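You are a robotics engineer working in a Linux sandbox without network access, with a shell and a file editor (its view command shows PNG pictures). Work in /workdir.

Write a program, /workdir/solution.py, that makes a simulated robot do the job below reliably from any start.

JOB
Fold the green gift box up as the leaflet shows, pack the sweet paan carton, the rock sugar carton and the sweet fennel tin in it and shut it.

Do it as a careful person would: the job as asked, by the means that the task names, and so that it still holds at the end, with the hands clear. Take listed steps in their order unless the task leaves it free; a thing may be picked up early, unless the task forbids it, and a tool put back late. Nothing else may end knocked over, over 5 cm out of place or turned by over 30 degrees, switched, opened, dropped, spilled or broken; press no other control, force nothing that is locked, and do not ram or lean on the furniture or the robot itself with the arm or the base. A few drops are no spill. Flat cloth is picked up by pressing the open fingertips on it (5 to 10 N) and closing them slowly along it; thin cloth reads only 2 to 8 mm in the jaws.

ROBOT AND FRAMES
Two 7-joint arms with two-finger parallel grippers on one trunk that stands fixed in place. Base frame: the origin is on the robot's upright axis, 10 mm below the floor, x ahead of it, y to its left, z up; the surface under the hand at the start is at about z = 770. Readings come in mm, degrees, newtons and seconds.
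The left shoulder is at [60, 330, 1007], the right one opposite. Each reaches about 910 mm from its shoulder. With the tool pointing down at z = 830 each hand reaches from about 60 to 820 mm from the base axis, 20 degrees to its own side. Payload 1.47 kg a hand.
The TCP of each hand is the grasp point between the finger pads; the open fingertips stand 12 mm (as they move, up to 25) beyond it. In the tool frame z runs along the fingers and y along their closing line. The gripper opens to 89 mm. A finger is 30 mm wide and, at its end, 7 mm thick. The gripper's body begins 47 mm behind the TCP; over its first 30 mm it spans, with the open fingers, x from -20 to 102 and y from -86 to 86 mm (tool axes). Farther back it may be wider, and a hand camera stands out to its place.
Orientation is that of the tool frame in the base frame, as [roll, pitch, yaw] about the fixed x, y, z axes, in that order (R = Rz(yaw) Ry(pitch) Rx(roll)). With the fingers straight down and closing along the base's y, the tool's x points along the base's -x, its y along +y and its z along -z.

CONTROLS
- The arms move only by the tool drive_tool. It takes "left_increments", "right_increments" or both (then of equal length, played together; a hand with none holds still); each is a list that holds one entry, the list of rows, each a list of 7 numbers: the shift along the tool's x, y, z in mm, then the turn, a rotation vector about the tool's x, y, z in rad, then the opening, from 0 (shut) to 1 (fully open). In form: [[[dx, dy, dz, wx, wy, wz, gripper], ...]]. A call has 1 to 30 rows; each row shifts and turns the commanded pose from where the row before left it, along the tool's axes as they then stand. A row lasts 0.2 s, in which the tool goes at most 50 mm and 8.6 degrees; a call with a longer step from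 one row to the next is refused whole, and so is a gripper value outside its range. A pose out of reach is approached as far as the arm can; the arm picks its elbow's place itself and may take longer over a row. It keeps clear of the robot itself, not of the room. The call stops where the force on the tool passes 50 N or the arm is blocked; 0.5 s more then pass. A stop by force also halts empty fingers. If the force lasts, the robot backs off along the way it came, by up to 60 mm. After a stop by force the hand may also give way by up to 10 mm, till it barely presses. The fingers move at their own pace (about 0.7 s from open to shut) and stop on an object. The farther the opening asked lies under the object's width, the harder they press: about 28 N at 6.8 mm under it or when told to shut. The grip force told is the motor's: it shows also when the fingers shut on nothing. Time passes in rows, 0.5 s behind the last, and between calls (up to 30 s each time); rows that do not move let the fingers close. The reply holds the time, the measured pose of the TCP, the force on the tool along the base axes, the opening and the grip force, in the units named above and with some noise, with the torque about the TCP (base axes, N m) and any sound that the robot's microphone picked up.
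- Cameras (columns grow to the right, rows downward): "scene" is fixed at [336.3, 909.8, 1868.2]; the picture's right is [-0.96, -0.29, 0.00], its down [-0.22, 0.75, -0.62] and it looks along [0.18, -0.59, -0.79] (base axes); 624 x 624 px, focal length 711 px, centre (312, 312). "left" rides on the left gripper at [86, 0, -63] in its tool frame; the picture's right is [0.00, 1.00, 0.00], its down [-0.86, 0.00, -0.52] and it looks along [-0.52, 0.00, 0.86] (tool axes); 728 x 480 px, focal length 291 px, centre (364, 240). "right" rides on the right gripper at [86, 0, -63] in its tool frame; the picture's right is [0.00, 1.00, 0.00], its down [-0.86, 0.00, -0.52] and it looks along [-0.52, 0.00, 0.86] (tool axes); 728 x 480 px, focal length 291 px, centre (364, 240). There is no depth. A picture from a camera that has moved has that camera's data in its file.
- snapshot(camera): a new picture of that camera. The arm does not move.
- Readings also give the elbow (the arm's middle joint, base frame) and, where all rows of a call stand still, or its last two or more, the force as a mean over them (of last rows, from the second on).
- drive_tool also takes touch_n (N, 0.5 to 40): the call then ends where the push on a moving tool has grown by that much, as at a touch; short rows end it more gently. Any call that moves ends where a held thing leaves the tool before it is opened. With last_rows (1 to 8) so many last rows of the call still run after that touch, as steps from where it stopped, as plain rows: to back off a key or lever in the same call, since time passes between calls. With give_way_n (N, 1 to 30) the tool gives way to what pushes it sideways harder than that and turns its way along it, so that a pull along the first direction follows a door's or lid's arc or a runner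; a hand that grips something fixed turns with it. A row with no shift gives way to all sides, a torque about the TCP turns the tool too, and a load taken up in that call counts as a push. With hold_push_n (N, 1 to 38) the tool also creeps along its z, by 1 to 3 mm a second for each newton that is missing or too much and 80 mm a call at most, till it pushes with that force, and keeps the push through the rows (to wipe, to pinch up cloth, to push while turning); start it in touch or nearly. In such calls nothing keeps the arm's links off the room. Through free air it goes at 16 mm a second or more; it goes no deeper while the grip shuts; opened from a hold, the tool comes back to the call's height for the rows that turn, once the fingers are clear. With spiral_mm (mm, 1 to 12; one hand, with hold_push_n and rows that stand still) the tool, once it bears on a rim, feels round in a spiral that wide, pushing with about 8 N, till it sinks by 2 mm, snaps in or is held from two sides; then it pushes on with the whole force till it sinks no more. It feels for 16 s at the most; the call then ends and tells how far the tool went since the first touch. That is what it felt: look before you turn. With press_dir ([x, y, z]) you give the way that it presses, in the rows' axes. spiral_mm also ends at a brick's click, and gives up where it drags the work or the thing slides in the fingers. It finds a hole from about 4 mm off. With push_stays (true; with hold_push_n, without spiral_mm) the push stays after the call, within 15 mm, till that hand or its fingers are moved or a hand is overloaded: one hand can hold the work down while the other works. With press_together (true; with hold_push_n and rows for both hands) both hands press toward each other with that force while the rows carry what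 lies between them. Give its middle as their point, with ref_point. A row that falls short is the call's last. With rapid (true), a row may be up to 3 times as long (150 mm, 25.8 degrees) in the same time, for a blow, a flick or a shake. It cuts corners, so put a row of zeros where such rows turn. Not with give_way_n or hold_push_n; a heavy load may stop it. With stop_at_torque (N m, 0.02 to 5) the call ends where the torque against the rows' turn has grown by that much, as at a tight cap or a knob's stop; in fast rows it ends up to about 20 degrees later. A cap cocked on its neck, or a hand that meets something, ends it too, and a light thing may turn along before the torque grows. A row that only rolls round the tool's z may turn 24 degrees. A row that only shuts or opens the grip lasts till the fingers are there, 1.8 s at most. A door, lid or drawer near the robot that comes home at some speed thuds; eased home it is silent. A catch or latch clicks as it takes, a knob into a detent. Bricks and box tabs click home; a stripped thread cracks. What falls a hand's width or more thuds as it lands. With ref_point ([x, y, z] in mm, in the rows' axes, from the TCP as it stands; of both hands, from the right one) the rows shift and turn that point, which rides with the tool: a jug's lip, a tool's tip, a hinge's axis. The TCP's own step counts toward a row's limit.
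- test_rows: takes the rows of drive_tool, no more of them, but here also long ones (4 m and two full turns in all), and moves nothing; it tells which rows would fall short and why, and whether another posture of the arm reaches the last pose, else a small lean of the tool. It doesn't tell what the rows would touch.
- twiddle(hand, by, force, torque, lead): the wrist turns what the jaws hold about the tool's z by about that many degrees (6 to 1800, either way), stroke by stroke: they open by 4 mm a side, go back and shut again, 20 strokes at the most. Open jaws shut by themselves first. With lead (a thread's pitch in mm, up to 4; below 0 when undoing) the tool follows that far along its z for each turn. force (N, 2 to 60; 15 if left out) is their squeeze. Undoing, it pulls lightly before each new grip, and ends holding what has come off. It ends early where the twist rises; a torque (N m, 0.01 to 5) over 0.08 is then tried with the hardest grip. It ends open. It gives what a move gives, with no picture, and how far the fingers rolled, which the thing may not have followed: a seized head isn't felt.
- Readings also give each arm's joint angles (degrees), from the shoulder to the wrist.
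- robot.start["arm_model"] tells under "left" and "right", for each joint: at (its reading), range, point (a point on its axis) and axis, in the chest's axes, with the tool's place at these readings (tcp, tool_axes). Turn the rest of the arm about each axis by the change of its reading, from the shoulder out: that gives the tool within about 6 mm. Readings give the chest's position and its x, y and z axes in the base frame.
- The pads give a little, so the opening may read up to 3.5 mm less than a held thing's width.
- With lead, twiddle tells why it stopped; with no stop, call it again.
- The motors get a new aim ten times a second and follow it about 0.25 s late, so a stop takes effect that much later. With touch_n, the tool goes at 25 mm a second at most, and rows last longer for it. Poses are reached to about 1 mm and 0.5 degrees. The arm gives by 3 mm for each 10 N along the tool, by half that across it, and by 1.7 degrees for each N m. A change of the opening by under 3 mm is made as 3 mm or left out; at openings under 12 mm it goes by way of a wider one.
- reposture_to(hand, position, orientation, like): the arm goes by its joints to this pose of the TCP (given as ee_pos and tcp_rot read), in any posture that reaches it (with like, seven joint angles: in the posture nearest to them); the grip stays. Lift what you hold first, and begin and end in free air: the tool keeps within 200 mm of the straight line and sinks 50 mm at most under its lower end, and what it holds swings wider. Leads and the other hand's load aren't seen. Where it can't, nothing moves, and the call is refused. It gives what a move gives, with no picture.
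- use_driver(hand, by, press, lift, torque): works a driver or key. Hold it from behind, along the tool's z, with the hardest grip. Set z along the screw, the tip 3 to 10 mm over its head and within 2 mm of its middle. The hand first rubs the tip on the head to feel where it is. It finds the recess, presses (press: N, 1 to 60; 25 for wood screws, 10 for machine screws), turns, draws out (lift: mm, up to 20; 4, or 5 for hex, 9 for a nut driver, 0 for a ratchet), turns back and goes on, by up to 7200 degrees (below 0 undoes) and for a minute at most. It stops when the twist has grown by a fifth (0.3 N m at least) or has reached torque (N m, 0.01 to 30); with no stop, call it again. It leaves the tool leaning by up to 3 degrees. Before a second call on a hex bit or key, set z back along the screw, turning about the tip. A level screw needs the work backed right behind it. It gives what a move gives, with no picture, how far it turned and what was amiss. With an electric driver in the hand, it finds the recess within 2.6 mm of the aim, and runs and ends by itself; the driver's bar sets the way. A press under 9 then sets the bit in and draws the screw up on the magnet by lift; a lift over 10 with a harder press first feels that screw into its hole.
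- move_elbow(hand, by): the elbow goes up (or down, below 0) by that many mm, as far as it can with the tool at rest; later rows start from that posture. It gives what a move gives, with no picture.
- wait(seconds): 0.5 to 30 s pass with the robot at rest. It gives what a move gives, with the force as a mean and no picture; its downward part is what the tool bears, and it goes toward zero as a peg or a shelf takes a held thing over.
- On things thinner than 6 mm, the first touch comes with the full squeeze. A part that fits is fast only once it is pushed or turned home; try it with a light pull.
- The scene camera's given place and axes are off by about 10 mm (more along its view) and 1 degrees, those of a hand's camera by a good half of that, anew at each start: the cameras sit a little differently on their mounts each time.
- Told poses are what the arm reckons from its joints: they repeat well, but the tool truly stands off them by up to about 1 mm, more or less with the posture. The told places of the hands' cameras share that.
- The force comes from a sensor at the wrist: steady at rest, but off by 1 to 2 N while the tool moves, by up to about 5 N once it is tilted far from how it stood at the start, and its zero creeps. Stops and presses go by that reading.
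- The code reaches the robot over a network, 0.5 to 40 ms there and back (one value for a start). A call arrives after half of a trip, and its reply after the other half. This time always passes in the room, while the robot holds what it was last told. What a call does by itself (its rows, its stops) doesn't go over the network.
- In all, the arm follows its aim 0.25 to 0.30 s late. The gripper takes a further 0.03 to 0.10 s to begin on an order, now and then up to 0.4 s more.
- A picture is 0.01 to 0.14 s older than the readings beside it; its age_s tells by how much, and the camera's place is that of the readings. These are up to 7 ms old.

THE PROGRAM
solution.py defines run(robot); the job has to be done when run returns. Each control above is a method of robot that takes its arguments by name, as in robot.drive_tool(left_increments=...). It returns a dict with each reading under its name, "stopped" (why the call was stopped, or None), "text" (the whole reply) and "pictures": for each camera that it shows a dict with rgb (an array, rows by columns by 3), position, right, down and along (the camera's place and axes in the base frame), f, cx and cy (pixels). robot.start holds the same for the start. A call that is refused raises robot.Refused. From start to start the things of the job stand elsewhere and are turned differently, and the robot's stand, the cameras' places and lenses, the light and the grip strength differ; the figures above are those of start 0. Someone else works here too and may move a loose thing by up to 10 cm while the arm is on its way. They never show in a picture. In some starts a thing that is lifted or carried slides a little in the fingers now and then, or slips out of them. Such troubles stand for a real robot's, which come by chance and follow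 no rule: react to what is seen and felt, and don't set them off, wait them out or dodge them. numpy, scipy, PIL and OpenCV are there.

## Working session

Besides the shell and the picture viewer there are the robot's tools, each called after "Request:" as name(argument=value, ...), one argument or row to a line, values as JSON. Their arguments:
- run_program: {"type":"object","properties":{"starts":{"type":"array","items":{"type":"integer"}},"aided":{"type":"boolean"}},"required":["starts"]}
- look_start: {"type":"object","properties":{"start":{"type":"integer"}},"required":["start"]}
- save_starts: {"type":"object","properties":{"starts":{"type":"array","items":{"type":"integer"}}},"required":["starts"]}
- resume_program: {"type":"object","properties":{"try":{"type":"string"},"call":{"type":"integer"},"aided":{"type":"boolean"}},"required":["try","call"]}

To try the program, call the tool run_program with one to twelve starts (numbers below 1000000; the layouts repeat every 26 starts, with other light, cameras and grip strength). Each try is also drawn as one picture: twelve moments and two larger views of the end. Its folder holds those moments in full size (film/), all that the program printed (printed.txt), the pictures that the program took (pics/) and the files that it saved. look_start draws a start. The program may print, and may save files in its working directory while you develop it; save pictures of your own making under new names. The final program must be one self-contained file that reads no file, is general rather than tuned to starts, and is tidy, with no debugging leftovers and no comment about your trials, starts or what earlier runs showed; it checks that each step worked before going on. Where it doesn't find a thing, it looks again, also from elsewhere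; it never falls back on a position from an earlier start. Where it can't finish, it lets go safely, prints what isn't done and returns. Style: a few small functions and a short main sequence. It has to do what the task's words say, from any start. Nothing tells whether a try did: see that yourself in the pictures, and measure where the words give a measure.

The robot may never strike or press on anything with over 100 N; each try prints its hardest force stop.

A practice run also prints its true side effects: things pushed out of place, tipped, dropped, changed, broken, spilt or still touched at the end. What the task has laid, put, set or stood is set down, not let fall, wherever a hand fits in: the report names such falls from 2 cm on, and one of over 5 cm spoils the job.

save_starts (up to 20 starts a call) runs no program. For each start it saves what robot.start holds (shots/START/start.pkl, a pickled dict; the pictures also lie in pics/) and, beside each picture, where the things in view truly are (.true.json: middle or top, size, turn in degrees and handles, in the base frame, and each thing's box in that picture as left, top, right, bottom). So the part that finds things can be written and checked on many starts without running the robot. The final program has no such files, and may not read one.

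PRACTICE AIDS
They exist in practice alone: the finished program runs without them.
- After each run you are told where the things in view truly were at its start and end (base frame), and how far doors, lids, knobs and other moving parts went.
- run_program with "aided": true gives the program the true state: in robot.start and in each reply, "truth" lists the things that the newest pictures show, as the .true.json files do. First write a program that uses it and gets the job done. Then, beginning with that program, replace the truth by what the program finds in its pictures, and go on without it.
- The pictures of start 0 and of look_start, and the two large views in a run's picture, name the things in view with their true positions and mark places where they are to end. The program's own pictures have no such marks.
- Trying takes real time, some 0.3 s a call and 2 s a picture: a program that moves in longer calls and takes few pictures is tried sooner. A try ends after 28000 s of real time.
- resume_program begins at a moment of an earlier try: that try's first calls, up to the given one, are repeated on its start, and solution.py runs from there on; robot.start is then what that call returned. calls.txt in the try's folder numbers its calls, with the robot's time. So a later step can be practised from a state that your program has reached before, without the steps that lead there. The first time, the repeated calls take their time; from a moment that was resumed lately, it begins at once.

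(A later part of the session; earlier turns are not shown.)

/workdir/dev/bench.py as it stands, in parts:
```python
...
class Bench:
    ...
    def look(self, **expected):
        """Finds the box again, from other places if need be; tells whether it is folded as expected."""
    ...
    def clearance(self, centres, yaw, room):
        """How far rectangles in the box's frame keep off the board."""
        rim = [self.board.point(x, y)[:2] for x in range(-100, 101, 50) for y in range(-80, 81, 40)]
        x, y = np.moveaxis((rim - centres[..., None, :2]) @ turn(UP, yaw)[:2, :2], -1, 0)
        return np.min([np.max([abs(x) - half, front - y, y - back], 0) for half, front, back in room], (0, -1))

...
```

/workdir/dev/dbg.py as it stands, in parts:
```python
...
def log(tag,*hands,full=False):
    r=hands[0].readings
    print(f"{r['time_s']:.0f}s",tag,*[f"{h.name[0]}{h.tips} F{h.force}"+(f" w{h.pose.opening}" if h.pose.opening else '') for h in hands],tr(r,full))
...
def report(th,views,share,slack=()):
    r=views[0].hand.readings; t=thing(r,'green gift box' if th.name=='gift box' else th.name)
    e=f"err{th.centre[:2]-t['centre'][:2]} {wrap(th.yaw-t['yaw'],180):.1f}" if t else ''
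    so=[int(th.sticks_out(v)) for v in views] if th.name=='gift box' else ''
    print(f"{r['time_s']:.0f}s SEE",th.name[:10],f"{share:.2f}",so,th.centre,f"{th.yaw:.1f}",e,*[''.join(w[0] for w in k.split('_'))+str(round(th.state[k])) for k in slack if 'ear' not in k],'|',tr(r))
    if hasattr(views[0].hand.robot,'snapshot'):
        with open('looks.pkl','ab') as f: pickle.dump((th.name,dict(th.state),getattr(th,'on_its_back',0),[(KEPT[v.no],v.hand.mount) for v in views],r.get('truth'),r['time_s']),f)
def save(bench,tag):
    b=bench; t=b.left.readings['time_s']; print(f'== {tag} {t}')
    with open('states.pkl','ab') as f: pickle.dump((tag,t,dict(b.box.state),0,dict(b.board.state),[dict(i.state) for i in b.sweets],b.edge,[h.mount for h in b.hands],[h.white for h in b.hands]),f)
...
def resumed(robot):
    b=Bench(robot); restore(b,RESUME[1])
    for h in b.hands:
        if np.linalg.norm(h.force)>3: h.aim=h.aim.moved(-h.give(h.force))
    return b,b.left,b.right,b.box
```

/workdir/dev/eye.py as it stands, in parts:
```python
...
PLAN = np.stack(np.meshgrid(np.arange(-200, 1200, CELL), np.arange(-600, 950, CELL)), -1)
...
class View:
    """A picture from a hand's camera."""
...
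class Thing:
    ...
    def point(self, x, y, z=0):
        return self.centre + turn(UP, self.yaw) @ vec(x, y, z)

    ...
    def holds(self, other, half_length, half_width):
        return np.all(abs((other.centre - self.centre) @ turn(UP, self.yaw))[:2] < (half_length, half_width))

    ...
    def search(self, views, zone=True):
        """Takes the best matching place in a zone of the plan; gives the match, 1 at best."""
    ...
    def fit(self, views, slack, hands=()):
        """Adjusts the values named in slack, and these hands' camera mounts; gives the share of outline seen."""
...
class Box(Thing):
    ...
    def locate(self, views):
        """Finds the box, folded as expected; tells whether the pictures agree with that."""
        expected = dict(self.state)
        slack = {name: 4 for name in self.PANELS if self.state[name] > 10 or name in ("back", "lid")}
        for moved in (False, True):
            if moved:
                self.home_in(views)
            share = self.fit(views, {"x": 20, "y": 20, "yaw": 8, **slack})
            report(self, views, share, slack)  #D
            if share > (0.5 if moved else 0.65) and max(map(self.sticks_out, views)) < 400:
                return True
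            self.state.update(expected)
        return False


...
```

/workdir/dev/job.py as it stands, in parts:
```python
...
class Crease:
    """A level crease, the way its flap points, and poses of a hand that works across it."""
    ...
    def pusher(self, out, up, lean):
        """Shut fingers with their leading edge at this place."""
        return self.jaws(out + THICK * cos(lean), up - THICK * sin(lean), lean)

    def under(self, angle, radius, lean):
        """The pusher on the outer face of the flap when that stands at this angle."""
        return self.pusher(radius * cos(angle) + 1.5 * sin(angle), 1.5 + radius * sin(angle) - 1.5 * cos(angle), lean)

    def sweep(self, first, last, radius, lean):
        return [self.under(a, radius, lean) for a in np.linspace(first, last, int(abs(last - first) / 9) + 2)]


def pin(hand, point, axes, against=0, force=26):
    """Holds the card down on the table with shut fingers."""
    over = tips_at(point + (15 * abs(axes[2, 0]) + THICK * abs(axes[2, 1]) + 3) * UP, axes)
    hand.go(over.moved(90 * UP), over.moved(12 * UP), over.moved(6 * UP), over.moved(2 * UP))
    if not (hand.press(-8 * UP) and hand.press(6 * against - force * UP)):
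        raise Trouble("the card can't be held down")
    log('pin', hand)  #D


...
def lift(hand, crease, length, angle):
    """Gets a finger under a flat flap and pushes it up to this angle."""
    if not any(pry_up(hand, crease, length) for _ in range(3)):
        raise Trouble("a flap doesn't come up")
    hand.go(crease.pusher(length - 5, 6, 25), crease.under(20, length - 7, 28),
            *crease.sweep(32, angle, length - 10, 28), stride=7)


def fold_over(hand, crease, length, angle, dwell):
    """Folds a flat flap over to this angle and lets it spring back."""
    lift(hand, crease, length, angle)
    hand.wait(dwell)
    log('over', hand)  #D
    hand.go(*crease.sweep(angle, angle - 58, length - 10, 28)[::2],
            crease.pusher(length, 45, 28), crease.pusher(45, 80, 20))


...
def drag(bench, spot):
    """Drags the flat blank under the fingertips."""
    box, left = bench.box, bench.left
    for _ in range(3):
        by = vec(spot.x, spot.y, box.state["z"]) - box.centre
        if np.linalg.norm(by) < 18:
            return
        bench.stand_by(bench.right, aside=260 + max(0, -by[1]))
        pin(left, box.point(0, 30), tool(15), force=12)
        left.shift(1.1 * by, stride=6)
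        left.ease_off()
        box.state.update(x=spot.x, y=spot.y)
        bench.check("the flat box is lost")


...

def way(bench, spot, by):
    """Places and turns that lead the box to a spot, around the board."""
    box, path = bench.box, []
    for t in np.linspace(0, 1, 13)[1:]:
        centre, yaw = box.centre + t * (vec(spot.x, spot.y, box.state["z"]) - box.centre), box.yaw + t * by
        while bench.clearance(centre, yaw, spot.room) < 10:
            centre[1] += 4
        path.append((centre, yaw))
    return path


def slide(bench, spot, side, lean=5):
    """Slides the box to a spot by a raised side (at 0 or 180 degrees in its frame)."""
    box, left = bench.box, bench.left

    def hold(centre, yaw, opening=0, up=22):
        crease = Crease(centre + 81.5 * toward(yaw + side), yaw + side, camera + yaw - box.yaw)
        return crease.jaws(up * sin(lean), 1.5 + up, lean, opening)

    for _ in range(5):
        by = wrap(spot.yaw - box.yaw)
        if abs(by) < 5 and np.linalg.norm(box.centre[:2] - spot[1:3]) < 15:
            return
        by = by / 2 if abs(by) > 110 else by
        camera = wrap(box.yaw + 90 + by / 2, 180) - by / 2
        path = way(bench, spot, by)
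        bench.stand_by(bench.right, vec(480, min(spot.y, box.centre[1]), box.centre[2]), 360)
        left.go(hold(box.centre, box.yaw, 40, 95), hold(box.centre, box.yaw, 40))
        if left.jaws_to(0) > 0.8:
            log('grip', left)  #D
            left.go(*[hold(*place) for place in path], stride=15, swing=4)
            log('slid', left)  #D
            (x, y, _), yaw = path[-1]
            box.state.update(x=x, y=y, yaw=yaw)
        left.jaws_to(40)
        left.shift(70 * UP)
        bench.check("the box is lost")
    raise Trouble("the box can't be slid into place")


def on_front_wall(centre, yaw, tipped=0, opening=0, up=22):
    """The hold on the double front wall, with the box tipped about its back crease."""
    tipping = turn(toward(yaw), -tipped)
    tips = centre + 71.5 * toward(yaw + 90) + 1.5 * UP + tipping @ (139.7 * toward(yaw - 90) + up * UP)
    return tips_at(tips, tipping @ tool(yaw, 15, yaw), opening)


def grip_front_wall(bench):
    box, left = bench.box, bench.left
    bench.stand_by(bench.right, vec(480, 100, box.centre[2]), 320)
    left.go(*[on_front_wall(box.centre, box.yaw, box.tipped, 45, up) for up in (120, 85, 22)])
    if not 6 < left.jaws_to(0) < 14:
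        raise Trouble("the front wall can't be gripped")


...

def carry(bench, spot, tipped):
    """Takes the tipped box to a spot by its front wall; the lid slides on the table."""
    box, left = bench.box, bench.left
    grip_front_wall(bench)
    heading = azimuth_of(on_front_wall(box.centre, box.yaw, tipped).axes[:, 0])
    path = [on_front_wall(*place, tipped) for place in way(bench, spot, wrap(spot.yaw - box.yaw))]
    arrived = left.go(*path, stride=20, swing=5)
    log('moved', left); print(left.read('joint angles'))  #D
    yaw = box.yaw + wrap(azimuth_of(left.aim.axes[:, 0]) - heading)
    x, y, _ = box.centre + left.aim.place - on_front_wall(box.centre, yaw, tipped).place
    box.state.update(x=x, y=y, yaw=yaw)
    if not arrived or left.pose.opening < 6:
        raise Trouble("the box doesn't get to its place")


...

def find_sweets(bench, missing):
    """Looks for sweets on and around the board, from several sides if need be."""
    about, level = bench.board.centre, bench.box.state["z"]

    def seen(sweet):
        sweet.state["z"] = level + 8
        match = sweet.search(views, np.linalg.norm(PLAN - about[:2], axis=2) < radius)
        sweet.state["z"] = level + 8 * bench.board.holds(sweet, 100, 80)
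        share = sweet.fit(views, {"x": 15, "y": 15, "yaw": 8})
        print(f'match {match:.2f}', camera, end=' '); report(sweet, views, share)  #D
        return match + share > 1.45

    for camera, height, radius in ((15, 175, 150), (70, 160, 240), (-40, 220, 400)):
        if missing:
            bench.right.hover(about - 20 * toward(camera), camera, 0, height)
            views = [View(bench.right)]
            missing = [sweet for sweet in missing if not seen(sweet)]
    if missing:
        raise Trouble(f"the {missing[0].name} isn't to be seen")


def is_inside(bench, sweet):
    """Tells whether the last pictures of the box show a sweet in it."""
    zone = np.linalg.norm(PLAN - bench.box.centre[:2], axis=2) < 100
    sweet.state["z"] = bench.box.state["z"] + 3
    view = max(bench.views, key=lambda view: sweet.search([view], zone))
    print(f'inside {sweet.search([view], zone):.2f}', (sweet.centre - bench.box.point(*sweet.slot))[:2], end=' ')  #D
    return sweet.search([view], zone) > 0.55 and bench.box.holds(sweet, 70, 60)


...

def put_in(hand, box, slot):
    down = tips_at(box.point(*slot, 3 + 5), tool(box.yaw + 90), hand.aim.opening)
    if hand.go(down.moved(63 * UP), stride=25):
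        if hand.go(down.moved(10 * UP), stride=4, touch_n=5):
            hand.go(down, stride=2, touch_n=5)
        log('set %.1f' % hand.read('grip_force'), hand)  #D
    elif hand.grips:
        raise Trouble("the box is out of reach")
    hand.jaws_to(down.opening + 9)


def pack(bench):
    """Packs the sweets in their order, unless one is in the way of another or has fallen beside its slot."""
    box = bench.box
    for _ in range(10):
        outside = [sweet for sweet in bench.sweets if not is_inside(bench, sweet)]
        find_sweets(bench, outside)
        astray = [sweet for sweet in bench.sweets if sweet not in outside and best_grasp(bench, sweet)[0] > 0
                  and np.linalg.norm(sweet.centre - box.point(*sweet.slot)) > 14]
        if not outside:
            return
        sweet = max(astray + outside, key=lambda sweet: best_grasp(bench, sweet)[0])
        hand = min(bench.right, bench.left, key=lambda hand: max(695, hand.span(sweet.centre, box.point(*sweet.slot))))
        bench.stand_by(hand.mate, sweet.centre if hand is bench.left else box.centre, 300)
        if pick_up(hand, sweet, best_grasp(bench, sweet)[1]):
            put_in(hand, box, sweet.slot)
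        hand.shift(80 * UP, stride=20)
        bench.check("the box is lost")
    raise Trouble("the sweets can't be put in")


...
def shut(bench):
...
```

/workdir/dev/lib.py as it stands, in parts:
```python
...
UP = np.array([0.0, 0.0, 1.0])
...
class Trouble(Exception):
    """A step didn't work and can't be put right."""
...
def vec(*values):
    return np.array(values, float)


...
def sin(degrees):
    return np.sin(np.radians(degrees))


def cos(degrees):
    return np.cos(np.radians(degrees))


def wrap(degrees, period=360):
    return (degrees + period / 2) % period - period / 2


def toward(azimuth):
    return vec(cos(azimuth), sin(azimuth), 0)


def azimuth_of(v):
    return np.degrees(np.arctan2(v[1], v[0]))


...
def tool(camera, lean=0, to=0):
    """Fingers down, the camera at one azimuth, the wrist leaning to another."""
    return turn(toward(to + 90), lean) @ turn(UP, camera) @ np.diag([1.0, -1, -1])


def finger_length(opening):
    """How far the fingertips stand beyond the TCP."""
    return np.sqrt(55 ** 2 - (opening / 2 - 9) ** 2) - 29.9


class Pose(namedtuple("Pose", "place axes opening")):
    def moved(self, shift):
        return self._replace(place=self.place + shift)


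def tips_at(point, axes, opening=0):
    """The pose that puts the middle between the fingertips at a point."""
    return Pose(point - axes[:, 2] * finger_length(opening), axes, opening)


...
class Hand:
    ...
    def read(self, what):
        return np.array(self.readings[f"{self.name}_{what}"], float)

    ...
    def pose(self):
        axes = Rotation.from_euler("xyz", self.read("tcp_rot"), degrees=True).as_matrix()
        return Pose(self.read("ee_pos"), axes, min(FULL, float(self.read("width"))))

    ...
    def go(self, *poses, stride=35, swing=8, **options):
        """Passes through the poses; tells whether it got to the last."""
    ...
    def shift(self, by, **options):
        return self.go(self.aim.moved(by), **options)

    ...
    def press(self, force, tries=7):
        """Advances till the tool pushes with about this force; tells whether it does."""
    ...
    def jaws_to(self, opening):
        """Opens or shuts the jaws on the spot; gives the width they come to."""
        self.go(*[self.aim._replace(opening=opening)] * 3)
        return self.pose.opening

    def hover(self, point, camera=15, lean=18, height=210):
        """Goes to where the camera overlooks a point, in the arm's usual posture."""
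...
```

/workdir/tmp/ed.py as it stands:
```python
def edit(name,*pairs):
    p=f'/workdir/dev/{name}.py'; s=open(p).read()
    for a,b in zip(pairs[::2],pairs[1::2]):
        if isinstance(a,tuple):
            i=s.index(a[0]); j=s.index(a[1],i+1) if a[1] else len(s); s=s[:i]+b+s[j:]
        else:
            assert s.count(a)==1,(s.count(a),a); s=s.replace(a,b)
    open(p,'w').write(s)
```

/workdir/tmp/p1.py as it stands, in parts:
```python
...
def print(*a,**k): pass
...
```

```bash
cd /workdir; ./lg 56 57 "== fold_first" 32; echo; ./lg 56 50 "== pack" 24
```

```text
== fold_first_side 38.6
spot [2. 520. 168. 307.] [-65.8 -38. -1.1 -44.7]
48s pin l[584.5 271.3 772.1] F[0.1 0.7 10.2] 
57s SEE 0.99 [0, 0] [526.7 174.6 769.] 308.2 err[-0.3 0.6] -0.8 b-1 l1 | [527, 174, 771] y-51 t0
63s pin r[554.2 139. 775.7] F[4. -7.6 25.3] 
70s edge l[443.7 282.1 769.5] F[-8.2 9.6 11.6] 
74s pried l[451.7 271.9 799.2] F[-5.4 7.7 2.6] Lside:40
 !! ['stopped in row 13 (left hand): the force on the tool passed its limit at 50 N (the readings are from after the stop); the commanded pose is now the measured one'] 78.8 [-1.1, 2.2, -0.6
83s over l[467.9 254.7 806.3] F[-1.1 2.2 -0.3] Lside:67 [530, 171, 771] y-52 t0
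95s ear l[446.3 208.4 785.4] F[0.2 0. -0.1] w12.5 LFear:1 Lside:29 [578, 121, 771] y-49 t0
107s ear l[514. 261.9 785.7] F[0.1 0.2 0.3] w11.6 [578, 117, 771] y-52 t0
116s SEE 0.10 [8217, 9344] [547.4 156.7 769.] 306.1 err[-29.6 39.7] -1.9 b-1 l1 ls81 | Lside:30 [577, 117, 771] y-52 t0
116s SEE 0.73 [6475, 5931] [576.1 117.1 769.] 307.8 err[-0.9 0.1] -0.2 b1 l-1 ls81 | 
121s SEE 0.12 [18813, 14368] [538.5 164.6 769.] 309.8 err[-38.5 47.6] 1.8 b0 l1 ls81 | 
121s SEE 0.73 [5772, 5215] [576.5 117.5 769.] 307.7 err[-0.5 0.5] -0.3 b0 l0 ls81 | 
125s SEE 0.15 [2683, 8627] [524.6 183.8 769.] 306.9 err[-52.4 66.8] -1.1 b-1 l1 ls81 | 
125s SEE 0.71 [4103, 3128] [576.1 116.7 769.] 307.9 err[-0.9 -0.3] -0.1 b-1 l0 ls81 | 
133s pin r[551.8 139.8 775.7] F[5.6 -6.4 24.6] 
145s ear l[443.8 210.1 783.8] F[-0.4 -0.2 -0.1] w12.5 LFear:-1 Lside:27 [577, 118, 771] y-52 t0
158s ear l[511.8 262.7 784.1] F[0. 0. 0.] w12.5 LBear:-1 Lside:28 [576, 118, 771] y-52 t0
168s SEE 0.10 [15027, 11302] [537.4 164.4 769.] 307.7 err[-36.6 46.4] -0.3 b-1 l1 ls81 | [574, 118, 771] y-52 t0
168s SEE 0.72 [6855, 5703] [573.2 118.6 769.] 308.0 err[-0.8 0.6] 0.0 b0 l-1 ls81 | 
173s SEE 0.13 [18879, 14525] [535.1 164.8 769.] 310.2 err[-38.9 46.8] 2.2 b0 l1 ls81 | 
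173s SEE 0.72 [5853, 2461] [573.2 119.2 769.] 307.9 err[-0.8 1.2] -0.1 b0 l0 ls81 | 
177s SEE 0.14 [3142, 8878] [521.4 185. 769.] 307.4 err[-52.6 67.] -0.6 b-1 l1 ls81 | 
177s SEE 0.71 [4754, 2986] [572.9 118.5 769.] 308.3 err[-1.1 0.5] 0.3 b0 l0 ls81 | 
185s pin r[552.6 139.7 775.7] F[5.4 -5.2 24.6] [574, 119, 771] y-52 t0
197s ear l[442.3 209.6 785.6] F[-0.2 0. 0.3] w12.0 LFear:0 Lside:29
210s ear l[510.4 263.8 785.] F[-0.9 2.4 1.5] w11.2 LBear:1 Lside:28 [568, 122, 771] y-43 t0
220s SEE 0.08 [17922, 12585] [521.5 174.4 769.] 308.7 err[-47.5 52.4] -6.3 b-1 l0 ls81 | Lside:34 [569, 122, 771] y-45 t0
220s SEE 0.71 [6169, 5683] [568.1 121.7 769.] 315.1 err[-0.9 -0.3] 0.1 b0 l0 ls81 | 
224s SEE 0.12 [20073, 15889] [521.3 168.9 769.] 314.9 err[-47.7 46.9] -0.1 b-1 l1 ls81 | 
224s SEE 0.67 [5621, 4998] [568.2 122.3 769.] 315.1 err[-0.8 0.3] 0.1 b0 l1 ls81 | 

== pack 506.5
inside 0.13 [155.7 33.6] inside 0.12 [-24. 83.1] inside 0.10 [-157.4 17.3] match 0.87 15 510s SEE sweet paan 1.00 [514.7 -219.1 772.1] 227.2 err[0.7 -1.1] -0.8 | 
match 0.82 15 510s SEE rock sugar 0.83 [568. -283.5 772.1] 317.7 err[4. 1.5] 89.7 | 
match 0.94 15 510s SEE sweet fenn 1.00 [631.7 -198.9 772.1] 339.1 err[2.7 -0.9] -68.9 | 
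low 514s SEE sweet paan 0.90 [516.2 -217.8 772.1] 227.2 err[2.2 0.2] -0.8 | 
520s grip 5.0 r[514.6 -218.5 777.7] F[-0.1 -0.2 0.4] w45.5 
 !! ['stopped in row 11 (right hand): the held thing left the tool; the commanded pose is now the measured one'] 523.9 [0.6, 0.2, 0.6] [0.3, -0.4, 0.3]
531s SEE 0.75 [0, 0] [479.9 146.9 764.1] 9.7 err[0.9 -1.1] -0.3 f90 t89 i92 b38 l0 f49 rs91 rw94 ls90 lw91 | 
inside 0.13 [151.9 45.9] inside 0.12 [96.1 -36.4] inside 0.10 [38.8 -86.2] match 0.38 15 535s SEE sweet paan 0.38 [633.7 -306.7 764.1] 186.4 err[157.7 -286.7] -68.6 | 
match 0.83 15 535s SEE rock sugar 0.83 [568. -283.6 772.1] 317.8 err[4. 1.4] 89.8 | 
match 0.94 15 535s SEE sweet fenn 1.00 [631.7 -198.9 772.1] 337.0 err[2.7 -0.9] -71.0 | 
match 0.40 70 537s SEE sweet paan 0.37 [628.3 -319.4 764.1] 224.1 err[152.3 -299.4] -30.9 | 
match 0.52 -40 541s SEE sweet paan 0.58 [508. -378.6 764.1] 366.6 err[32. -358.6] -68.4 | 
551s SEE 0.74 [0, 0] [480. 147.1 764.1] 9.7 err[1. -0.9] -0.3 f89 t89 i92 b38 l-1 f49 rs91 rw93 ls90 lw91 | 
Trying again: the sweet paan carton isn't to be seen.
inside 0.12 [151.8 45.6] inside 0.12 [-24. 83.3] inside 0.10 [-145.2 73.5] match 0.38 15 555s SEE sweet paan 0.40 [633.8 -306.8 764.1] 186.6 err[157.8 -286.8] -68.4 | 
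match 0.83 15 555s SEE rock sugar 0.85 [568.3 -283.3 772.1] 317.7 err[4.3 1.7] 89.7 | 
match 0.94 15 555s SEE sweet fenn 0.99 [631.9 -198.9 772.1] 340.0 err[2.9 -0.9] -68.0 | 
match 0.40 70 558s SEE sweet paan 0.32 [629.4 -323.5 764.1] 228.1 err[153.4 -303.5] -26.9 | 
match 0.51 -40 562s SEE sweet paan 0.12 [499.5 -385.3 764.1] 326.0 err[23.5 -365.3] 71.0 | 
572s SEE 0.76 [0, 0] [479.9 147.2 764.1] 9.7 err[0.9 -0.8] -0.3 f89 t89 i92 b38 l0 f49 rs91 rw94 ls90 lw91 | 
Trying again: the sweet paan carton isn't to be seen.
inside 0.13 [155.9 33.6] inside 0.12 [96.1 -40.7] inside 0.10 [-145.1 73.5] match 0.38 15 576s SEE sweet paan 0.38 [633.8 -306.5 764.1] 186.2 err[157.8 -286.5] -68.8 | 
match 0.84 15 576s SEE rock sugar 0.87 [568. -283.5 772.1] 318.1 err[4. 1.5] -89.9 | 
match 0.95 15 576s SEE sweet fenn 1.00 [631.7 -198.9 772.1] 338.8 err[2.7 -0.9] -69.2 | 
```

```bash
cd /workdir && sed -n 1,3p runs/056_start57/calls.txt | cut -c1-200; awk '$2>68 && $2<84' runs/056_start57/calls.txt | cut -c1-260; ls runs/056_start57/ runs/056_start57/film; grep -A1 -m1 "stopped in row 13" runs/056_start57/log.txt | cut -c150-400; ./lg 55 31 "== fold_first" 9
```

```text
1 4.2 s reposture_to
2 5.9 s drive_tool
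3 9.7 s reposture_to
40 69.5 s drive_tool
41 70.5 s drive_tool
42 73.6 s drive_tool
43 75.8 s drive_tool
44 78.8 s drive_tool
45 83.0 s drive_tool
runs/056_start57/:
calls.txt
film
film.png
log.txt
looks.pkl
pics
printed.txt
solution.py
states.pkl

runs/056_start57/film:
00_0s.png
01_18s.png
02_36s.png
03_53s.png
04_74s.png
05_91s.png
06_110s.png
07_130s.png
08_156s.png
09_185s.png
10_218s.png
11_248s.png
ow the measured one'] 78.8 [-1.1, 2.2, -0.6] [0.9, -1.0, 2.8]

== fold_first_side 37.7
spot [1.3 516. 168. 306.6] [-70. -33.9 -2.9 -50.3]
46s pin l[584.1 270.8 772.1] F[0. 1.3 11.2] 
56s SEE 0.98 [0, 0] [520.8 173.8 769.2] 307.4 err[-1.2 -0.2] -0.6 b0 l0 | [522, 174, 771] y-52 t0
62s pin r[547.4 138.8 776.4] F[3.6 -6.9 25.6] 
69s edge l[437.8 281.2 769.6] F[-9. 10. 11.7] 
72s pried l[445.9 270.8 800.2] F[-4.5 9.8 4.] Lside:41
83s over l[489.6 214.5 787.7] F[-4.1 4.6 8.5] LBear:-51 LFear:-51 Lside:153
95s ear l[437.6 209.8 784.6] F[-0.4 2.4 0.] w9.9 LBear:-24 LFear:170 Lside:84 [521, 175, 771] y-52 t0
108s ear l[505.7 263.5 783.8] F[0. 3.5 0.2] w11.6 LBear:172 LFear:91 Lside:89 [519, 175, 771] y-51 t0
```

```bash
cd /workdir && python3 -c "
from PIL import Image
im=Image.open('runs/056_start57/film/04_74s.png'); print(im.size); im.save('tmp/m.png')"; cat tmp/kin.py | head -40
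```

```text
(640, 400)
import sys; sys.path.insert(0,'/workdir/dev')
from base import *; from arms import ARMS
ST=pickle.loads(bytes.fromhex(ARMS)); AR={h:Arm(ST,h) for h in (L,Rr)}
def skel(h,q):
    t,Q,p,a=AR[h].fk(q); fa=a[4]*np.sign(a[4]@(p[3]-p[4]))
    chain=[p[1],p[2],p[3],p[4]+260*fa,p[4],p[6]-70*Q[:,2],p[6],t-60*Q[:,2]]
    names=['up','up2','fore1','fore','wr','fl','gr']
    return np.vstack([np.linspace(u,v,12) for u,v in zip(chain,chain[1:])]),np.repeat(names,12)
def clear(pl,pr):
    ql,el=AR[L].ik(*pl[:2]); qr,er=AR[Rr].ik(*pr[:2]); return dist(ql,qr)+f" L{np.round(ql).astype(int)} {el:.0f} R{np.round(qr).astype(int)} {er:.0f}"
def dist(ql,qr):
    A,n=skel(L,ql); B,m=skel(Rr,qr); D=np.linalg.norm(A[:,None]-B[None],axis=2); i,j=np.unravel_index(D.argmin(),D.shape)
    D2=D[:-12,:-12]; k,l=np.unravel_index(D2.argmin(),D2.shape)
    return f"{D.min():.0f}({n[i]},{m[j]}) arms {D2.min():.0f}({n[k]},{m[l]})"
if __name__=='__main__':
    ql,_=AR[L].ik(*at(V(523,198,773),tool(210,25,45),0)[:2]); print('event',dist(ql,V(60.2,26.6,14.0,102.1,-45.2,57.8,26.9)))
    for Cy in (170,280):
      C=V(510,Cy,764)
      for yaw,side in ((-90,0),(-90,25),(-70,0),(-70,15),(-55,0)):
        az=yaw-90; pl=at(C-15*dirn(az)+9*UP,tool(180,25,az-115),0)
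        for n,z,lean in ((183,30,35),(120,85,30),(40,60,15),(60,25,0)):
            R=Rot.from_rotvec(-np.radians(side)*dirn(az)).as_matrix()@tool(az+90,lean,az)
            print(Cy,yaw,side,n,clear(pl,at(C+n*dirn(az)+z*UP,R,0)))
```

View /workdir/tmp/m.png

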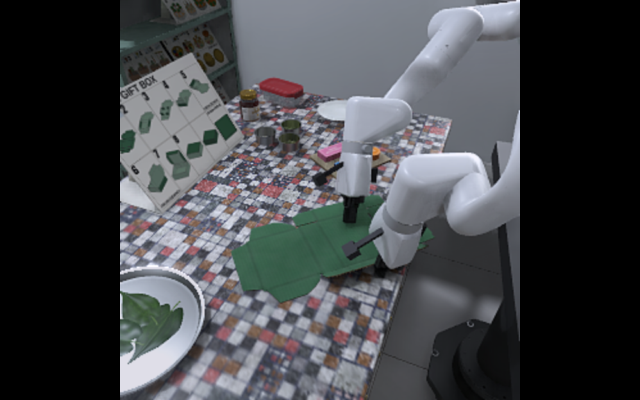

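```bash
cd /workdir && cat > dev/exp.py <<'E'

def run(robot):
    b,left,right,box=resumed(robot)
    box.state.update(x=526.7,y=174.6,z=769,yaw=308.2); left.aim=left.aim._replace(opening=0)
    crease = Crease(box.point(-81.5, 0), box.yaw + 180, 0)
    p=crease.pusher(49,0,-3); tips=p.place+p.axes[:,2]*finger_length(0)
    crease.middle=crease.middle+vec(443.7,282.1,769.5)-tips
    log('start',left,right); print(left.pose.place-crease.pusher(53,6,25).place, left.read('joint angles'), right.read('joint angles'))
    path=[crease.pusher(44, 6, 25), crease.under(20, 42, 28),*crease.sweep(32, 158, 39, 28)]
    left.go(*path[:6],stride=7)
    for p in path[6:13]:
        ok=left.go(p,stride=7); log('row',left,right); print(left.read('joint angles'), left.read('torque'))
        if not ok: break
E
./mk 56:57 fold_first_side exp
```

```text
runs/056_start57 call 19
```

Request:
resume_program(
  try="056_start57",
  call=43,
  aided=true,
)

```text
start 57: the program ran to its end; ended at 83 s after 8 calls; force stops 0; side effects: giftbox is still touched; giftbox left side is still touched; picture: runs/057_start57/film.png
truly, at the start (base frame, mm): green gift box middle [562.0, 253.0, 771.0], turned -53.0 degrees; sweet paan carton middle [672.0, -150.0, 788.0], turned -128.0 degrees; green gift box inside top [563.0, 254.0, 772.0], turned -53.0 degrees; rock sugar carton middle [617.0, -88.0, 787.0], turned -128.0 degrees; sweet fennel tin middle [557.0, -178.0, 787.0], turned -128.0 degrees; green gift box inner wall middle [441.0, 161.0, 771.0], turned to 0.0 degrees (shut 90.0, open 0.0); sweets board middle [619.0, -153.0, 773.0], turned -128.0 degrees; green gift box wall top middle [463.0, 178.0, 771.0], turned to -0.0 degrees (shut 90.0,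 open 0.0); green gift box front wall middle [485.0, 195.0, 771.0], turned to -0.0 degrees (shut 90.0, open 0.0); green gift box left front ear middle [420.0, 278.0, 771.0], turned to -0.0 degrees (shut 90.0, open 0.0); green gift box right front ear middle [548.0, 110.0, 771.0], turned to -0.0 degrees (shut 90.0, open 0.0); green gift box left side middle [497.0, 337.0, 771.0], turned to -0.0 degrees (shut 90.0, open 0.0); green gift box right side middle [626.0, 168.0, 771.0], turned to -0.0 degrees (shut 90.0, open 0.0)
truly, at the end (base frame, mm): green gift box middle [527.0, 174.0, 771.0], turned -51.0 degrees; sweet paan carton middle [672.0, -150.0, 788.0], turned -128.0 degrees; green gift box inside top [529.0, 176.0, 772.0], turned -51.0 degrees; rock sugar carton middle [617.0, -88.0, 787.0], turned -128.0 degrees; sweet fennel tin middle [557.0, -178.0, 787.0], turned -128.0 degrees; green gift box left side middle [483.0, 231.0, 793.0], turned to 113.3 degrees (shut 90.0, open 0.0); green gift box right side middle [593.0, 91.0, 771.0], turned to 0.0 degrees (shut 90.0, open 0.0); green gift box left back ear middle [557.0, 290.0, 793.0], turned to 0.0 degrees (shut 90.0, open 0.0); green gift box left front ear middle [406.0, 170.0, 793.0], turned to 0.0 degrees (shut 90.0, open 0.0); green gift box right front ear middle [517.0, 31.0, 771.0], turned to 0.0 degrees (shut 90.0, open 0.0); green gift box front wall middle [452.0, 115.0, 771.0], turned to 0.0 degrees (shut 90.0, open 0.0); green gift box right back ear middle [668.0, 151.0, 771.0], turned to 0.0 degrees (shut 90.0, open 0.0); green gift box back wall middle [603.0, 234.0, 771.0], turned to 0.0 degrees (shut 90.0, open 0.0); green gift box wall top middle [430.0, 97.0, 771.0], turned to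 0.0 degrees (shut 90.0, open 0.0); green gift box inner wall middle [409.0, 80.0, 771.0], turned to -0.0 degrees (shut 90.0, open 0.0); green gift box left lid wing middle [617.0, 368.0, 771.0], turned to 0.0 degrees (shut 90.0, open 0.0)
truly, parts that move: green gift box inner wall turns from 90 (shut) to 0 (open) degrees: 0 at the start, 0 to 0 on the way, -0 at the end; green gift box wall top turns from 90 (shut) to 0 (open) degrees: -0 at the start, -0 to -0 on the way, 0 at the end; green gift box front wall turns from 90 (shut) to 0 (open) degrees: -0 at the start, -0 to -0 on the way, 0 at the end; green gift box left front ear turns from 90 (shut) to 0 (open) degrees: -0 at the start, -0 to -0 on the way, 0 at the end; green gift box right front ear turns from 90 (shut) to 0 (open) degrees: -0 at the start, -0 to -0 on the way, 0 at the end; green gift box left side turns from 90 (shut) to 0 (open) degrees: -0 at the start, -0 to 113.3 on the way, 113.3 at the end; green gift box right side turns from 90 (shut) to 0 (open) degrees: -0 at the start, -0 to -0 on the way, 0 at the end; green gift box back wall turns from 90 (shut) to 0 (open) degrees: -0 at the start, -0 to -0 on the way, 0 at the end
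```

```bash
cd /workdir && ./lg 57 57
```

```text
76s start l[442. 285.2 773.1] F[0.3 0.2 -0.3] r[554.1 139.2 775.6] F[4. -6.7 25.3] Lside:15 [527, 174, 771] y-51 t0
[0.4 0.4 0.3] [-1.6 -1.1 4.9 154.7 64.6 20.7 -18.8] [19.5 45.1 22.2 91.3 20.3 33.1 -20.3]
79s row l[461.4 259.9 805.5] F[-7.9 5.6 8.9] r[554.1 139.2 775.6] F[4.4 -6.5 24.9] Lside:62
[-0.6 -4.4 6.3 152.8 61.3 23. -11.3] [-0. -0. -0.1]
80s row l[466.1 254.5 806.5] F[-4.1 3.5 4.8] r[554.2 139.2 775.6] F[4.1 -6.9 25.2] Lside:72
[-0.3 -3.8 6.8 152. 61.1 22.7 -10.3] [-0.1 0. -0.1]
80s row l[469.7 249.7 808.1] F[-3. 3.6 4.6] r[554.2 139.3 775.6] F[4. -6.8 25.1] Lside:80
[0.1 -3.5 7.2 151.4 60.8 22.5 -9.3] [-0.1 0. -0.1]
81s row l[473.7 244.8 808.5] F[-2.5 2.5 4.2] r[554.2 139.3 775.6] F[4.1 -6.8 25.2] Lside:89
[0.5 -2.8 7.6 150.6 60.8 22.1 -8.6] [-0.1 0. -0.1]
82s row l[477.2 240.5 807.7] F[-2. 1.9 2.7] r[554.1 139.3 775.6] F[4.2 -6.7 25.3] Lside:96
[0.8 -2. 7.9 149.9 60.9 21.7 -8.1] [-0.1 -0. -0.]
83s row l[480.9 236.1 806.] F[-1.1 2.7 1.8] r[554.1 139.3 775.6] F[3.9 -6.6 25.3] Lside:105
[1.2 -1. 8.3 149.2 61.3 21.1 -7.9] [-0. -0. -0.]
83s row l[484. 231.9 804.3] F[-1. 2.9 1.9] r[554.1 139.3 775.6] F[4. -6.5 25.] Lside:113
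[1.5 0. 8.7 148.4 61.7 20.6 -7.9] [-0. -0. -0.]
```

```bash
cd /workdir && python3 - <<'E'
from PIL import Image
import glob,numpy as np
fs=sorted(glob.glob('runs/056_start50/pics/*right.png'))
f=fs[-3]; im=np.array(Image.open(f).convert('RGB')).astype(float)[270:420,304:424]
im=(np.clip(im/255,0,1)**0.45*255).astype(np.uint8)
Image.fromarray(im).resize((600,750),Image.LANCZOS).save('tmp/m.png')
E
```

```text
(no output)
```

View /workdir/tmp/m.png

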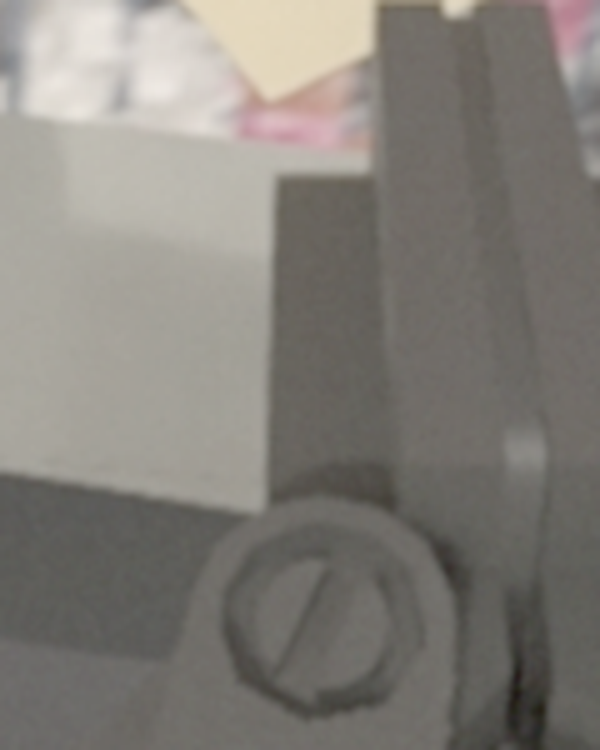

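```bash
cd /workdir && python3 - <<'E'
s=open('dev/exp.py').read()
i=s.index("    left.go(*path[:6]")
open('dev/exp.py','w').write(s[:i]+"""    left.go(*path[:12],stride=7); log('all',left,right)
""")
E
./mk 56:57 fold_first_side exp
```

```text
runs/056_start57 call 19
```

Request:
resume_program(
  try="056_start57",
  call=43,
  aided=true,
)

```text
start 57: the program ran to its end; ended at 79 s after 1 calls; force stops 0; side effects: giftbox is still touched; giftbox left side is still touched; picture: runs/058_start57/film.png
truly, at the start (base frame, mm): green gift box middle [562.0, 253.0, 771.0], turned -53.0 degrees; sweet paan carton middle [672.0, -150.0, 788.0], turned -128.0 degrees; green gift box inside top [563.0, 254.0, 772.0], turned -53.0 degrees; rock sugar carton middle [617.0, -88.0, 787.0], turned -128.0 degrees; sweet fennel tin middle [557.0, -178.0, 787.0], turned -128.0 degrees; green gift box inner wall middle [441.0, 161.0, 771.0], turned to 0.0 degrees (shut 90.0, open 0.0); sweets board middle [619.0, -153.0, 773.0], turned -128.0 degrees; green gift box wall top middle [463.0, 178.0, 771.0], turned to -0.0 degrees (shut 90.0, open 0.0); green gift box front wall middle [485.0, 195.0, 771.0], turned to -0.0 degrees (shut 90.0, open 0.0); green gift box left front ear middle [420.0, 278.0, 771.0], turned to -0.0 degrees (shut 90.0, open 0.0); green gift box right front ear middle [548.0, 110.0, 771.0], turned to -0.0 degrees (shut 90.0, open 0.0); green gift box left side middle [497.0, 337.0, 771.0], turned to -0.0 degrees (shut 90.0, open 0.0); green gift box right side middle [626.0, 168.0, 771.0], turned to -0.0 degrees (shut 90.0, open 0.0)
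truly, at the end (base frame, mm): green gift box middle [527.0, 174.0, 771.0], turned -51.0 degrees; sweet paan carton middle [672.0, -150.0, 788.0], turned -128.0 degrees; green gift box inside top [529.0, 175.0, 772.0], turned -51.0 degrees; rock sugar carton middle [617.0, -88.0, 787.0], turned -128.0 degrees; sweet fennel tin middle [557.0, -178.0, 787.0], turned -128.0 degrees; green gift box left side middle [480.0, 233.0, 795.0], turned to 104.5 degrees (shut 90.0, open 0.0); green gift box right side middle [593.0, 91.0, 771.0], turned to 0.0 degrees (shut 90.0, open 0.0); green gift box left back ear middle [555.0, 293.0, 794.0], turned to 0.0 degrees (shut 90.0, open 0.0); green gift box left front ear middle [404.0, 173.0, 794.0], turned to 0.0 degrees (shut 90.0, open 0.0); green gift box right front ear middle [517.0, 31.0, 771.0], turned to 0.0 degrees (shut 90.0, open 0.0); green gift box front wall middle [452.0, 114.0, 771.0], turned to 0.0 degrees (shut 90.0, open 0.0); green gift box right back ear middle [668.0, 151.0, 771.0], turned to 0.0 degrees (shut 90.0, open 0.0); green gift box back wall middle [602.0, 234.0, 771.0], turned to 0.0 degrees (shut 90.0, open 0.0); green gift box wall top middle [430.0, 97.0, 771.0], turned to 0.0 degrees (shut 90.0, open 0.0); green gift box inner wall middle [409.0, 80.0, 771.0], turned to -0.0 degrees (shut 90.0, open 0.0); green gift box left lid wing middle [617.0, 368.0, 771.0], turned to 0.0 degrees (shut 90.0, open 0.0)
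truly, parts that move: green gift box inner wall turns from 90 (shut) to 0 (open) degrees: 0 at the start, 0 to 0 on the way, -0 at the end; green gift box wall top turns from 90 (shut) to 0 (open) degrees: -0 at the start, -0 to -0 on the way, 0 at the end; green gift box front wall turns from 90 (shut) to 0 (open) degrees: -0 at the start, -0 to -0 on the way, 0 at the end; green gift box left front ear turns from 90 (shut) to 0 (open) degrees: -0 at the start, -0 to -0 on the way, 0 at the end; green gift box right front ear turns from 90 (shut) to 0 (open) degrees: -0 at the start, -0 to -0 on the way, 0 at the end; green gift box left side turns from 90 (shut) to 0 (open) degrees: -0 at the start, -0 to 104.5 on the way, 104.5 at the end; green gift box right side turns from 90 (shut) to 0 (open) degrees: -0 at the start, -0 to -0 on the way, 0 at the end; green gift box left back ear turns from 90 (shut) to 0 (open) degrees: 0 at the start, 0 to 0 on the way, 0 at the end
```

```bash
cd /workdir && ./lg 58 57
```

```text
76s start l[442. 285.2 773.1] F[0.3 0.2 -0.3] r[554.1 139.2 775.6] F[4. -6.7 25.3] Lside:15 [527, 174, 771] y-51 t0
[0.4 0.4 0.3] [-1.6 -1.1 4.9 154.7 64.6 20.7 -18.8] [19.5 45.1 22.2 91.3 20.3 33.1 -20.3]
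79s all l[481. 236.3 806.] F[-0.6 2.4 1.] r[554.1 139.3 775.6] F[4.1 -6.8 25.3] Lside:104
```

```bash
cd /workdir/tmp && python3 - <<'E'
from ed import edit
edit('job',
('    def under(self, angle','def pin('),
'''    def under(self, angle, length, lean, depth=0):
        """The pusher, this deep behind the edge of a flap that stands at this angle."""
        slope = max(angle, 90 - lean)
        return self.pusher(length * cos(angle) + 1.5 * sin(angle) - depth * cos(slope),
                           length * sin(angle) - 1.5 * cos(angle) - depth * sin(slope) + 1.5, lean)

    def sweep(self, first, last, length):
        """The pusher's way with a flap. It goes deeper only when the edge has left the finger, where it would stick."""
        return [self.under(angle, length, 28, np.interp(angle, (80, 125), (7, 10)))
                for angle in np.linspace(first, last, int(abs(last - first) / 9) + 2)]


''',
('    hand.go(crease.pusher(length - 5, 6, 25)','def fold_over'),
'''    for _ in range(3):
        if hand.go(crease.pusher(length - 5, 6, 25), *crease.sweep(22, angle, length), stride=7):
            return
        hand.mate.press(-26 * UP)
        hand.go(crease.pusher(length + 6, 55, 25), crease.pusher(length + 6, 6, 25), stride=10)
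    raise Trouble("a flap jams")


''',
'angle - 58, length - 10, 28)','angle - 58, length)')
s=open('../dev/exp.py').read()
i=s.index("    path=[")
open('../dev/exp.py','w').write(s[:i]+"""    path=[crease.pusher(44, 6, 25),*crease.sweep(22, 158, 49)]
    for p in path:
        left.go(p,stride=7); log('row',left)
""")
E
cd ..; ./mk 56:57 fold_first_side exp
```

```text
runs/056_start57 call 19
```

Request:
resume_program(
  try="056_start57",
  call=43,
  aided=true,
)

```text
start 57: the program ran to its end; ended at 91 s after 18 calls; force stops 0; side effects: giftbox is still touched; giftbox left side is still touched; picture: runs/059_start57/film.png
truly, at the start (base frame, mm): green gift box middle [562.0, 253.0, 771.0], turned -53.0 degrees; sweet paan carton middle [672.0, -150.0, 788.0], turned -128.0 degrees; green gift box inside top [563.0, 254.0, 772.0], turned -53.0 degrees; rock sugar carton middle [617.0, -88.0, 787.0], turned -128.0 degrees; sweet fennel tin middle [557.0, -178.0, 787.0], turned -128.0 degrees; green gift box inner wall middle [441.0, 161.0, 771.0], turned to 0.0 degrees (shut 90.0, open 0.0); sweets board middle [619.0, -153.0, 773.0], turned -128.0 degrees; green gift box wall top middle [463.0, 178.0, 771.0], turned to -0.0 degrees (shut 90.0, open 0.0); green gift box front wall middle [485.0, 195.0, 771.0], turned to -0.0 degrees (shut 90.0, open 0.0); green gift box left front ear middle [420.0, 278.0, 771.0], turned to -0.0 degrees (shut 90.0, open 0.0); green gift box right front ear middle [548.0, 110.0, 771.0], turned to -0.0 degrees (shut 90.0, open 0.0); green gift box left side middle [497.0, 337.0, 771.0], turned to -0.0 degrees (shut 90.0, open 0.0); green gift box right side middle [626.0, 168.0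, 771.0], turned to -0.0 degrees (shut 90.0, open 0.0)
truly, at the end (base frame, mm): green gift box middle [527.0, 175.0, 771.0], turned -51.0 degrees; sweet paan carton middle [672.0, -150.0, 788.0], turned -128.0 degrees; green gift box inside top [528.0, 176.0, 772.0], turned -51.0 degrees; rock sugar carton middle [617.0, -88.0, 787.0], turned -128.0 degrees; sweet fennel tin middle [557.0, -178.0, 787.0], turned -128.0 degrees; green gift box left side middle [489.0, 222.0, 784.0], turned to 146.9 degrees (shut 90.0, open 0.0); green gift box right side middle [593.0, 92.0, 771.0], turned to 0.0 degrees (shut 90.0, open 0.0); green gift box left back ear middle [557.0, 286.0, 794.0], turned to -26.9 degrees (shut 90.0, open 0.0); green gift box left front ear middle [411.0, 169.0, 795.0], turned to -26.9 degrees (shut 90.0, open 0.0); green gift box right front ear middle [517.0, 31.0, 771.0], turned to 0.0 degrees (shut 90.0, open 0.0); green gift box front wall middle [452.0, 115.0, 771.0], turned to 0.0 degrees (shut 90.0, open 0.0); green gift box right back ear middle [668.0, 152.0, 771.0], turned to 0.0 degrees (shut 90.0, open 0.0); green gift box back wall middle [602.0, 235.0, 771.0], turned to 0.0 degrees (shut 90.0, open 0.0); green gift box wall top middle [430.0, 97.0, 771.0], turned to -0.0 degrees (shut 90.0, open 0.0); green gift box inner wall middle [409.0, 80.0, 771.0], turned to -0.0 degrees (shut 90.0, open 0.0); green gift box left lid wing middle [616.0, 368.0, 771.0], turned to 0.0 degrees (shut 90.0, open 0.0)
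truly, parts that move: green gift box inner wall turns from 90 (shut) to 0 (open) degrees: 0 at the start, 0 to 0 on the way, -0 at the end; green gift box wall top turns from 90 (shut) to 0 (open) degrees: -0 at the start, -0 to -0 on the way, -0 at the end; green gift box front wall turns from 90 (shut) to 0 (open) degrees: -0 at the start, -0 to -0 on the way, 0 at the end; green gift box left front ear turns from 90 (shut) to 0 (open) degrees: -0 at the start, -26.9 to -0 on the way, -26.9 at the end; green gift box right front ear turns from 90 (shut) to 0 (open) degrees: -0 at the start, -0 to -0 on the way, 0 at the end; green gift box left side turns from 90 (shut) to 0 (open) degrees: -0 at the start, -0 to 146.9 on the way, 146.9 at the end; green gift box right side turns from 90 (shut) to 0 (open) degrees: -0 at the start, -0 to -0 on the way, 0 at the end; green gift box left back ear turns from 90 (shut) to 0 (open) degrees: 0 at the start, -26.9 to 0 on the way, -26.9 at the end
```

```bash
cd /workdir && ./lg 59 57
```

```text
76s start l[442. 285.2 773.1] F[0.3 0.2 -0.3] r[554.1 139.2 775.6] F[4. -6.7 25.3] Lside:15 [527, 174, 771] y-51 t0
[0.4 0.4 0.3] [-1.6 -1.1 4.9 154.7 64.6 20.7 -18.8] [19.5 45.1 22.2 91.3 20.3 33.1 -20.3]
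77s row l[446.4 278.9 772.8] F[-3.8 3.2 1.1] Lside:13
78s row l[447.4 277.6 778.2] F[-1.3 2.3 -0.5] Lside:20
78s row l[449.3 275.7 784.9] F[-1.6 3.6 -0.8] Lside:28
80s row l[451.1 272.9 790.5] F[-2.6 4.5 -0.4] Lside:36
80s row l[454.1 268.9 796.5] F[-2.4 4.8 -0.4] Lside:45
81s row l[457.7 264.4 801.5] F[-3.2 3.8 0.3] Lside:54
82s row l[461.4 260.2 805.3] F[-2.2 3.3 0.4] Lside:63 [527, 175, 771] y-51 t0
83s row l[465.1 255.2 807.1] F[-2.5 3.2 0.3] Lside:71
84s row l[469. 250.2 809.1] F[-1.3 3.2 -0.5] Lside:80
84s row l[472.6 245.5 809.6] F[-2.2 2.6 1.1] Lside:87
85s row l[477.1 240.4 809.3] F[-1.7 2.5 0.7] Lside:96
86s row l[481. 235.7 808.1] F[-1.8 1.6 1.6] Lside:105
87s row l[484.6 231.2 806.1] F[-1. 2.1 2.3] Lside:113
88s row l[487.5 227.7 802.5] F[-0.4 2.6 2.3] Lside:122
88s row l[490.5 223.5 798.3] F[-0.3 2.1 2.7] Lside:131
89s row l[492.2 221.3 796.] F[-1.8 2.9 5.2] LBear:-2 LFear:-2 Lside:136
90s row l[494.1 219.3 793.2] F[-5.3 4.2 10.3] LBear:-12 LFear:-12 Lside:141
91s row l[495.3 217.6 790.4] F[-8.5 5.8 15.1] LBear:-27 LFear:-27 Lside:147
```

```bash
cd /workdir/tmp && python3 - <<'E'
from ed import edit
edit('job',
('def way(bench','def slide('),
'''def lead(bench, spot, by, hold):
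    """Leads the held box round the board to a spot, turning it by so much; tells whether it got there."""
    box, left, path = bench.box, bench.left, []
    for t in np.linspace(0, 1, 13)[1:]:
        centre, yaw = box.centre + t * (vec(spot.x, spot.y, box.state["z"]) - box.centre), box.yaw + t * by
        while bench.clearance(centre, yaw, spot.room) < 10:
            centre[1] += 4
        path.append(hold(centre, yaw))
    arrived = left.go(*path, stride=15, swing=4.5)
    log('led', left); print(left.read('joint angles'))  #D
    yaw = box.yaw + wrap(azimuth_of(left.aim.axes[:, 0]) - azimuth_of(hold(box.centre, box.yaw).axes[:, 0]))
    x, y, _ = box.centre + left.aim.place - hold(box.centre, yaw).place
    box.state.update(x=x, y=y, yaw=yaw)
    return arrived


''',
'''        path = way(bench, spot, by)
        bench.stand_by''','''        bench.stand_by''',
("            log('grip', left)  #D","        left.jaws_to(40)\n        left.shift(70"),
"            lead(bench, spot, by, hold)\n",
('def carry(','        raise Trouble("the box doesn\'t get'),
'''def carry(bench, spot, tipped):
    """Takes the tipped box to a spot by its front wall; the lid slides on the table."""
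    grip_front_wall(bench)
    if not lead(bench, spot, wrap(spot.yaw - bench.box.yaw), lambda centre, yaw: on_front_wall(centre, yaw, tipped)):
''',
('def find_sweets(','def is_inside'),
'''def find_sweets(bench, missing):
    """Looks for sweets on the board, then around it and on the way to the box, from several sides."""
    board, level = bench.board.centre, bench.box.state["z"]
    between = (board + bench.box.centre) / 2

    def seen(sweet):
        sweet.state["z"] = level + 8
        match = sweet.search(views, np.linalg.norm(PLAN - about[:2], axis=2) < radius)
        sweet.state["z"] = level + 8 * bench.board.holds(sweet, 100, 80)
        sweet.search(views, np.linalg.norm(PLAN - sweet.centre[:2], axis=2) < 85)
        share = sweet.fit(views, {"x": 15, "y": 15, "yaw": 8})
        print(f'match {match:.2f}', camera, end=' '); report(sweet, views, share)  #D
        return match + share > 1.4

    for about, camera, radius in ((board, 15, 150), (between, 15, 200), (board, 70, 240), (between, 70, 260),
                                  (board, -40, 260), (between, -40, 260)):
        if missing:
            bench.right.hover(about - 20 * toward(camera), camera, 0, 175)
            views = [View(bench.right)]
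            missing = [sweet for sweet in missing if not seen(sweet)]
    if missing:
        raise Trouble(f"the {missing[0].name} isn't to be seen")


''',
('def put_in(','def pack('),
'''def put_in(hand, box, slot):
    """Sets a held sweet down in its slot, or back where it came from if it catches on a wall."""
    for down in (tips_at(box.point(*slot, 3 + 5), tool(box.yaw + 90), hand.aim.opening), hand.aim.moved(-58 * UP)):
        if hand.go(down.moved(63 * UP), stride=25) and hand.go(down.moved(10 * UP), stride=4, touch_n=5):
            hand.go(down, stride=2, touch_n=5)
        log('set %.1f' % hand.read('grip_force'), hand)  #D
        if not hand.grips or hand.pose.place[2] < down.place[2] + 26:
            break
        hand.shift(15 * UP)
    hand.jaws_to(down.opening + 9)


''')
edit('eye',
'''        expected = dict(self.state)
        slack''','''        expected, folds = dict(self.state), self.folds
        slack''',
"            self.state.update(expected)\n","            self.state.update(folds if share > 0.65 else expected)\n")
E
cd ..; ./mk 56:50 pack; awk '$2>519 && $2<533' runs/056_start50/calls.txt | tr '\n' ';'
```

```text
runs/056_start50 call 261
271 520.1 s drive_tool;272 521.2 s drive_tool;273 523.9 s drive_tool;274 525.2 s drive_tool;275 526.6 s drive_tool;276 529.3 s drive_tool;277 530.8 s drive_tool;278 530.9 s snapshot;279 530.9 s snapshot;
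```

```bash
cd /workdir/tmp && python3 - <<'E'
from ed import edit
edit('job','''        sweet.search(views, np.linalg.norm(PLAN - sweet.centre[:2], axis=2) < 85)
''','')
open('../dev/exp.py','w').write('''
def run(robot):
    b,left,right,box=resumed(robot)
    b.look(); pack(b); shut(b)
''')
E
cd ..; ./mk 56:50 pack exp
```

```text
runs/056_start50 call 261
```

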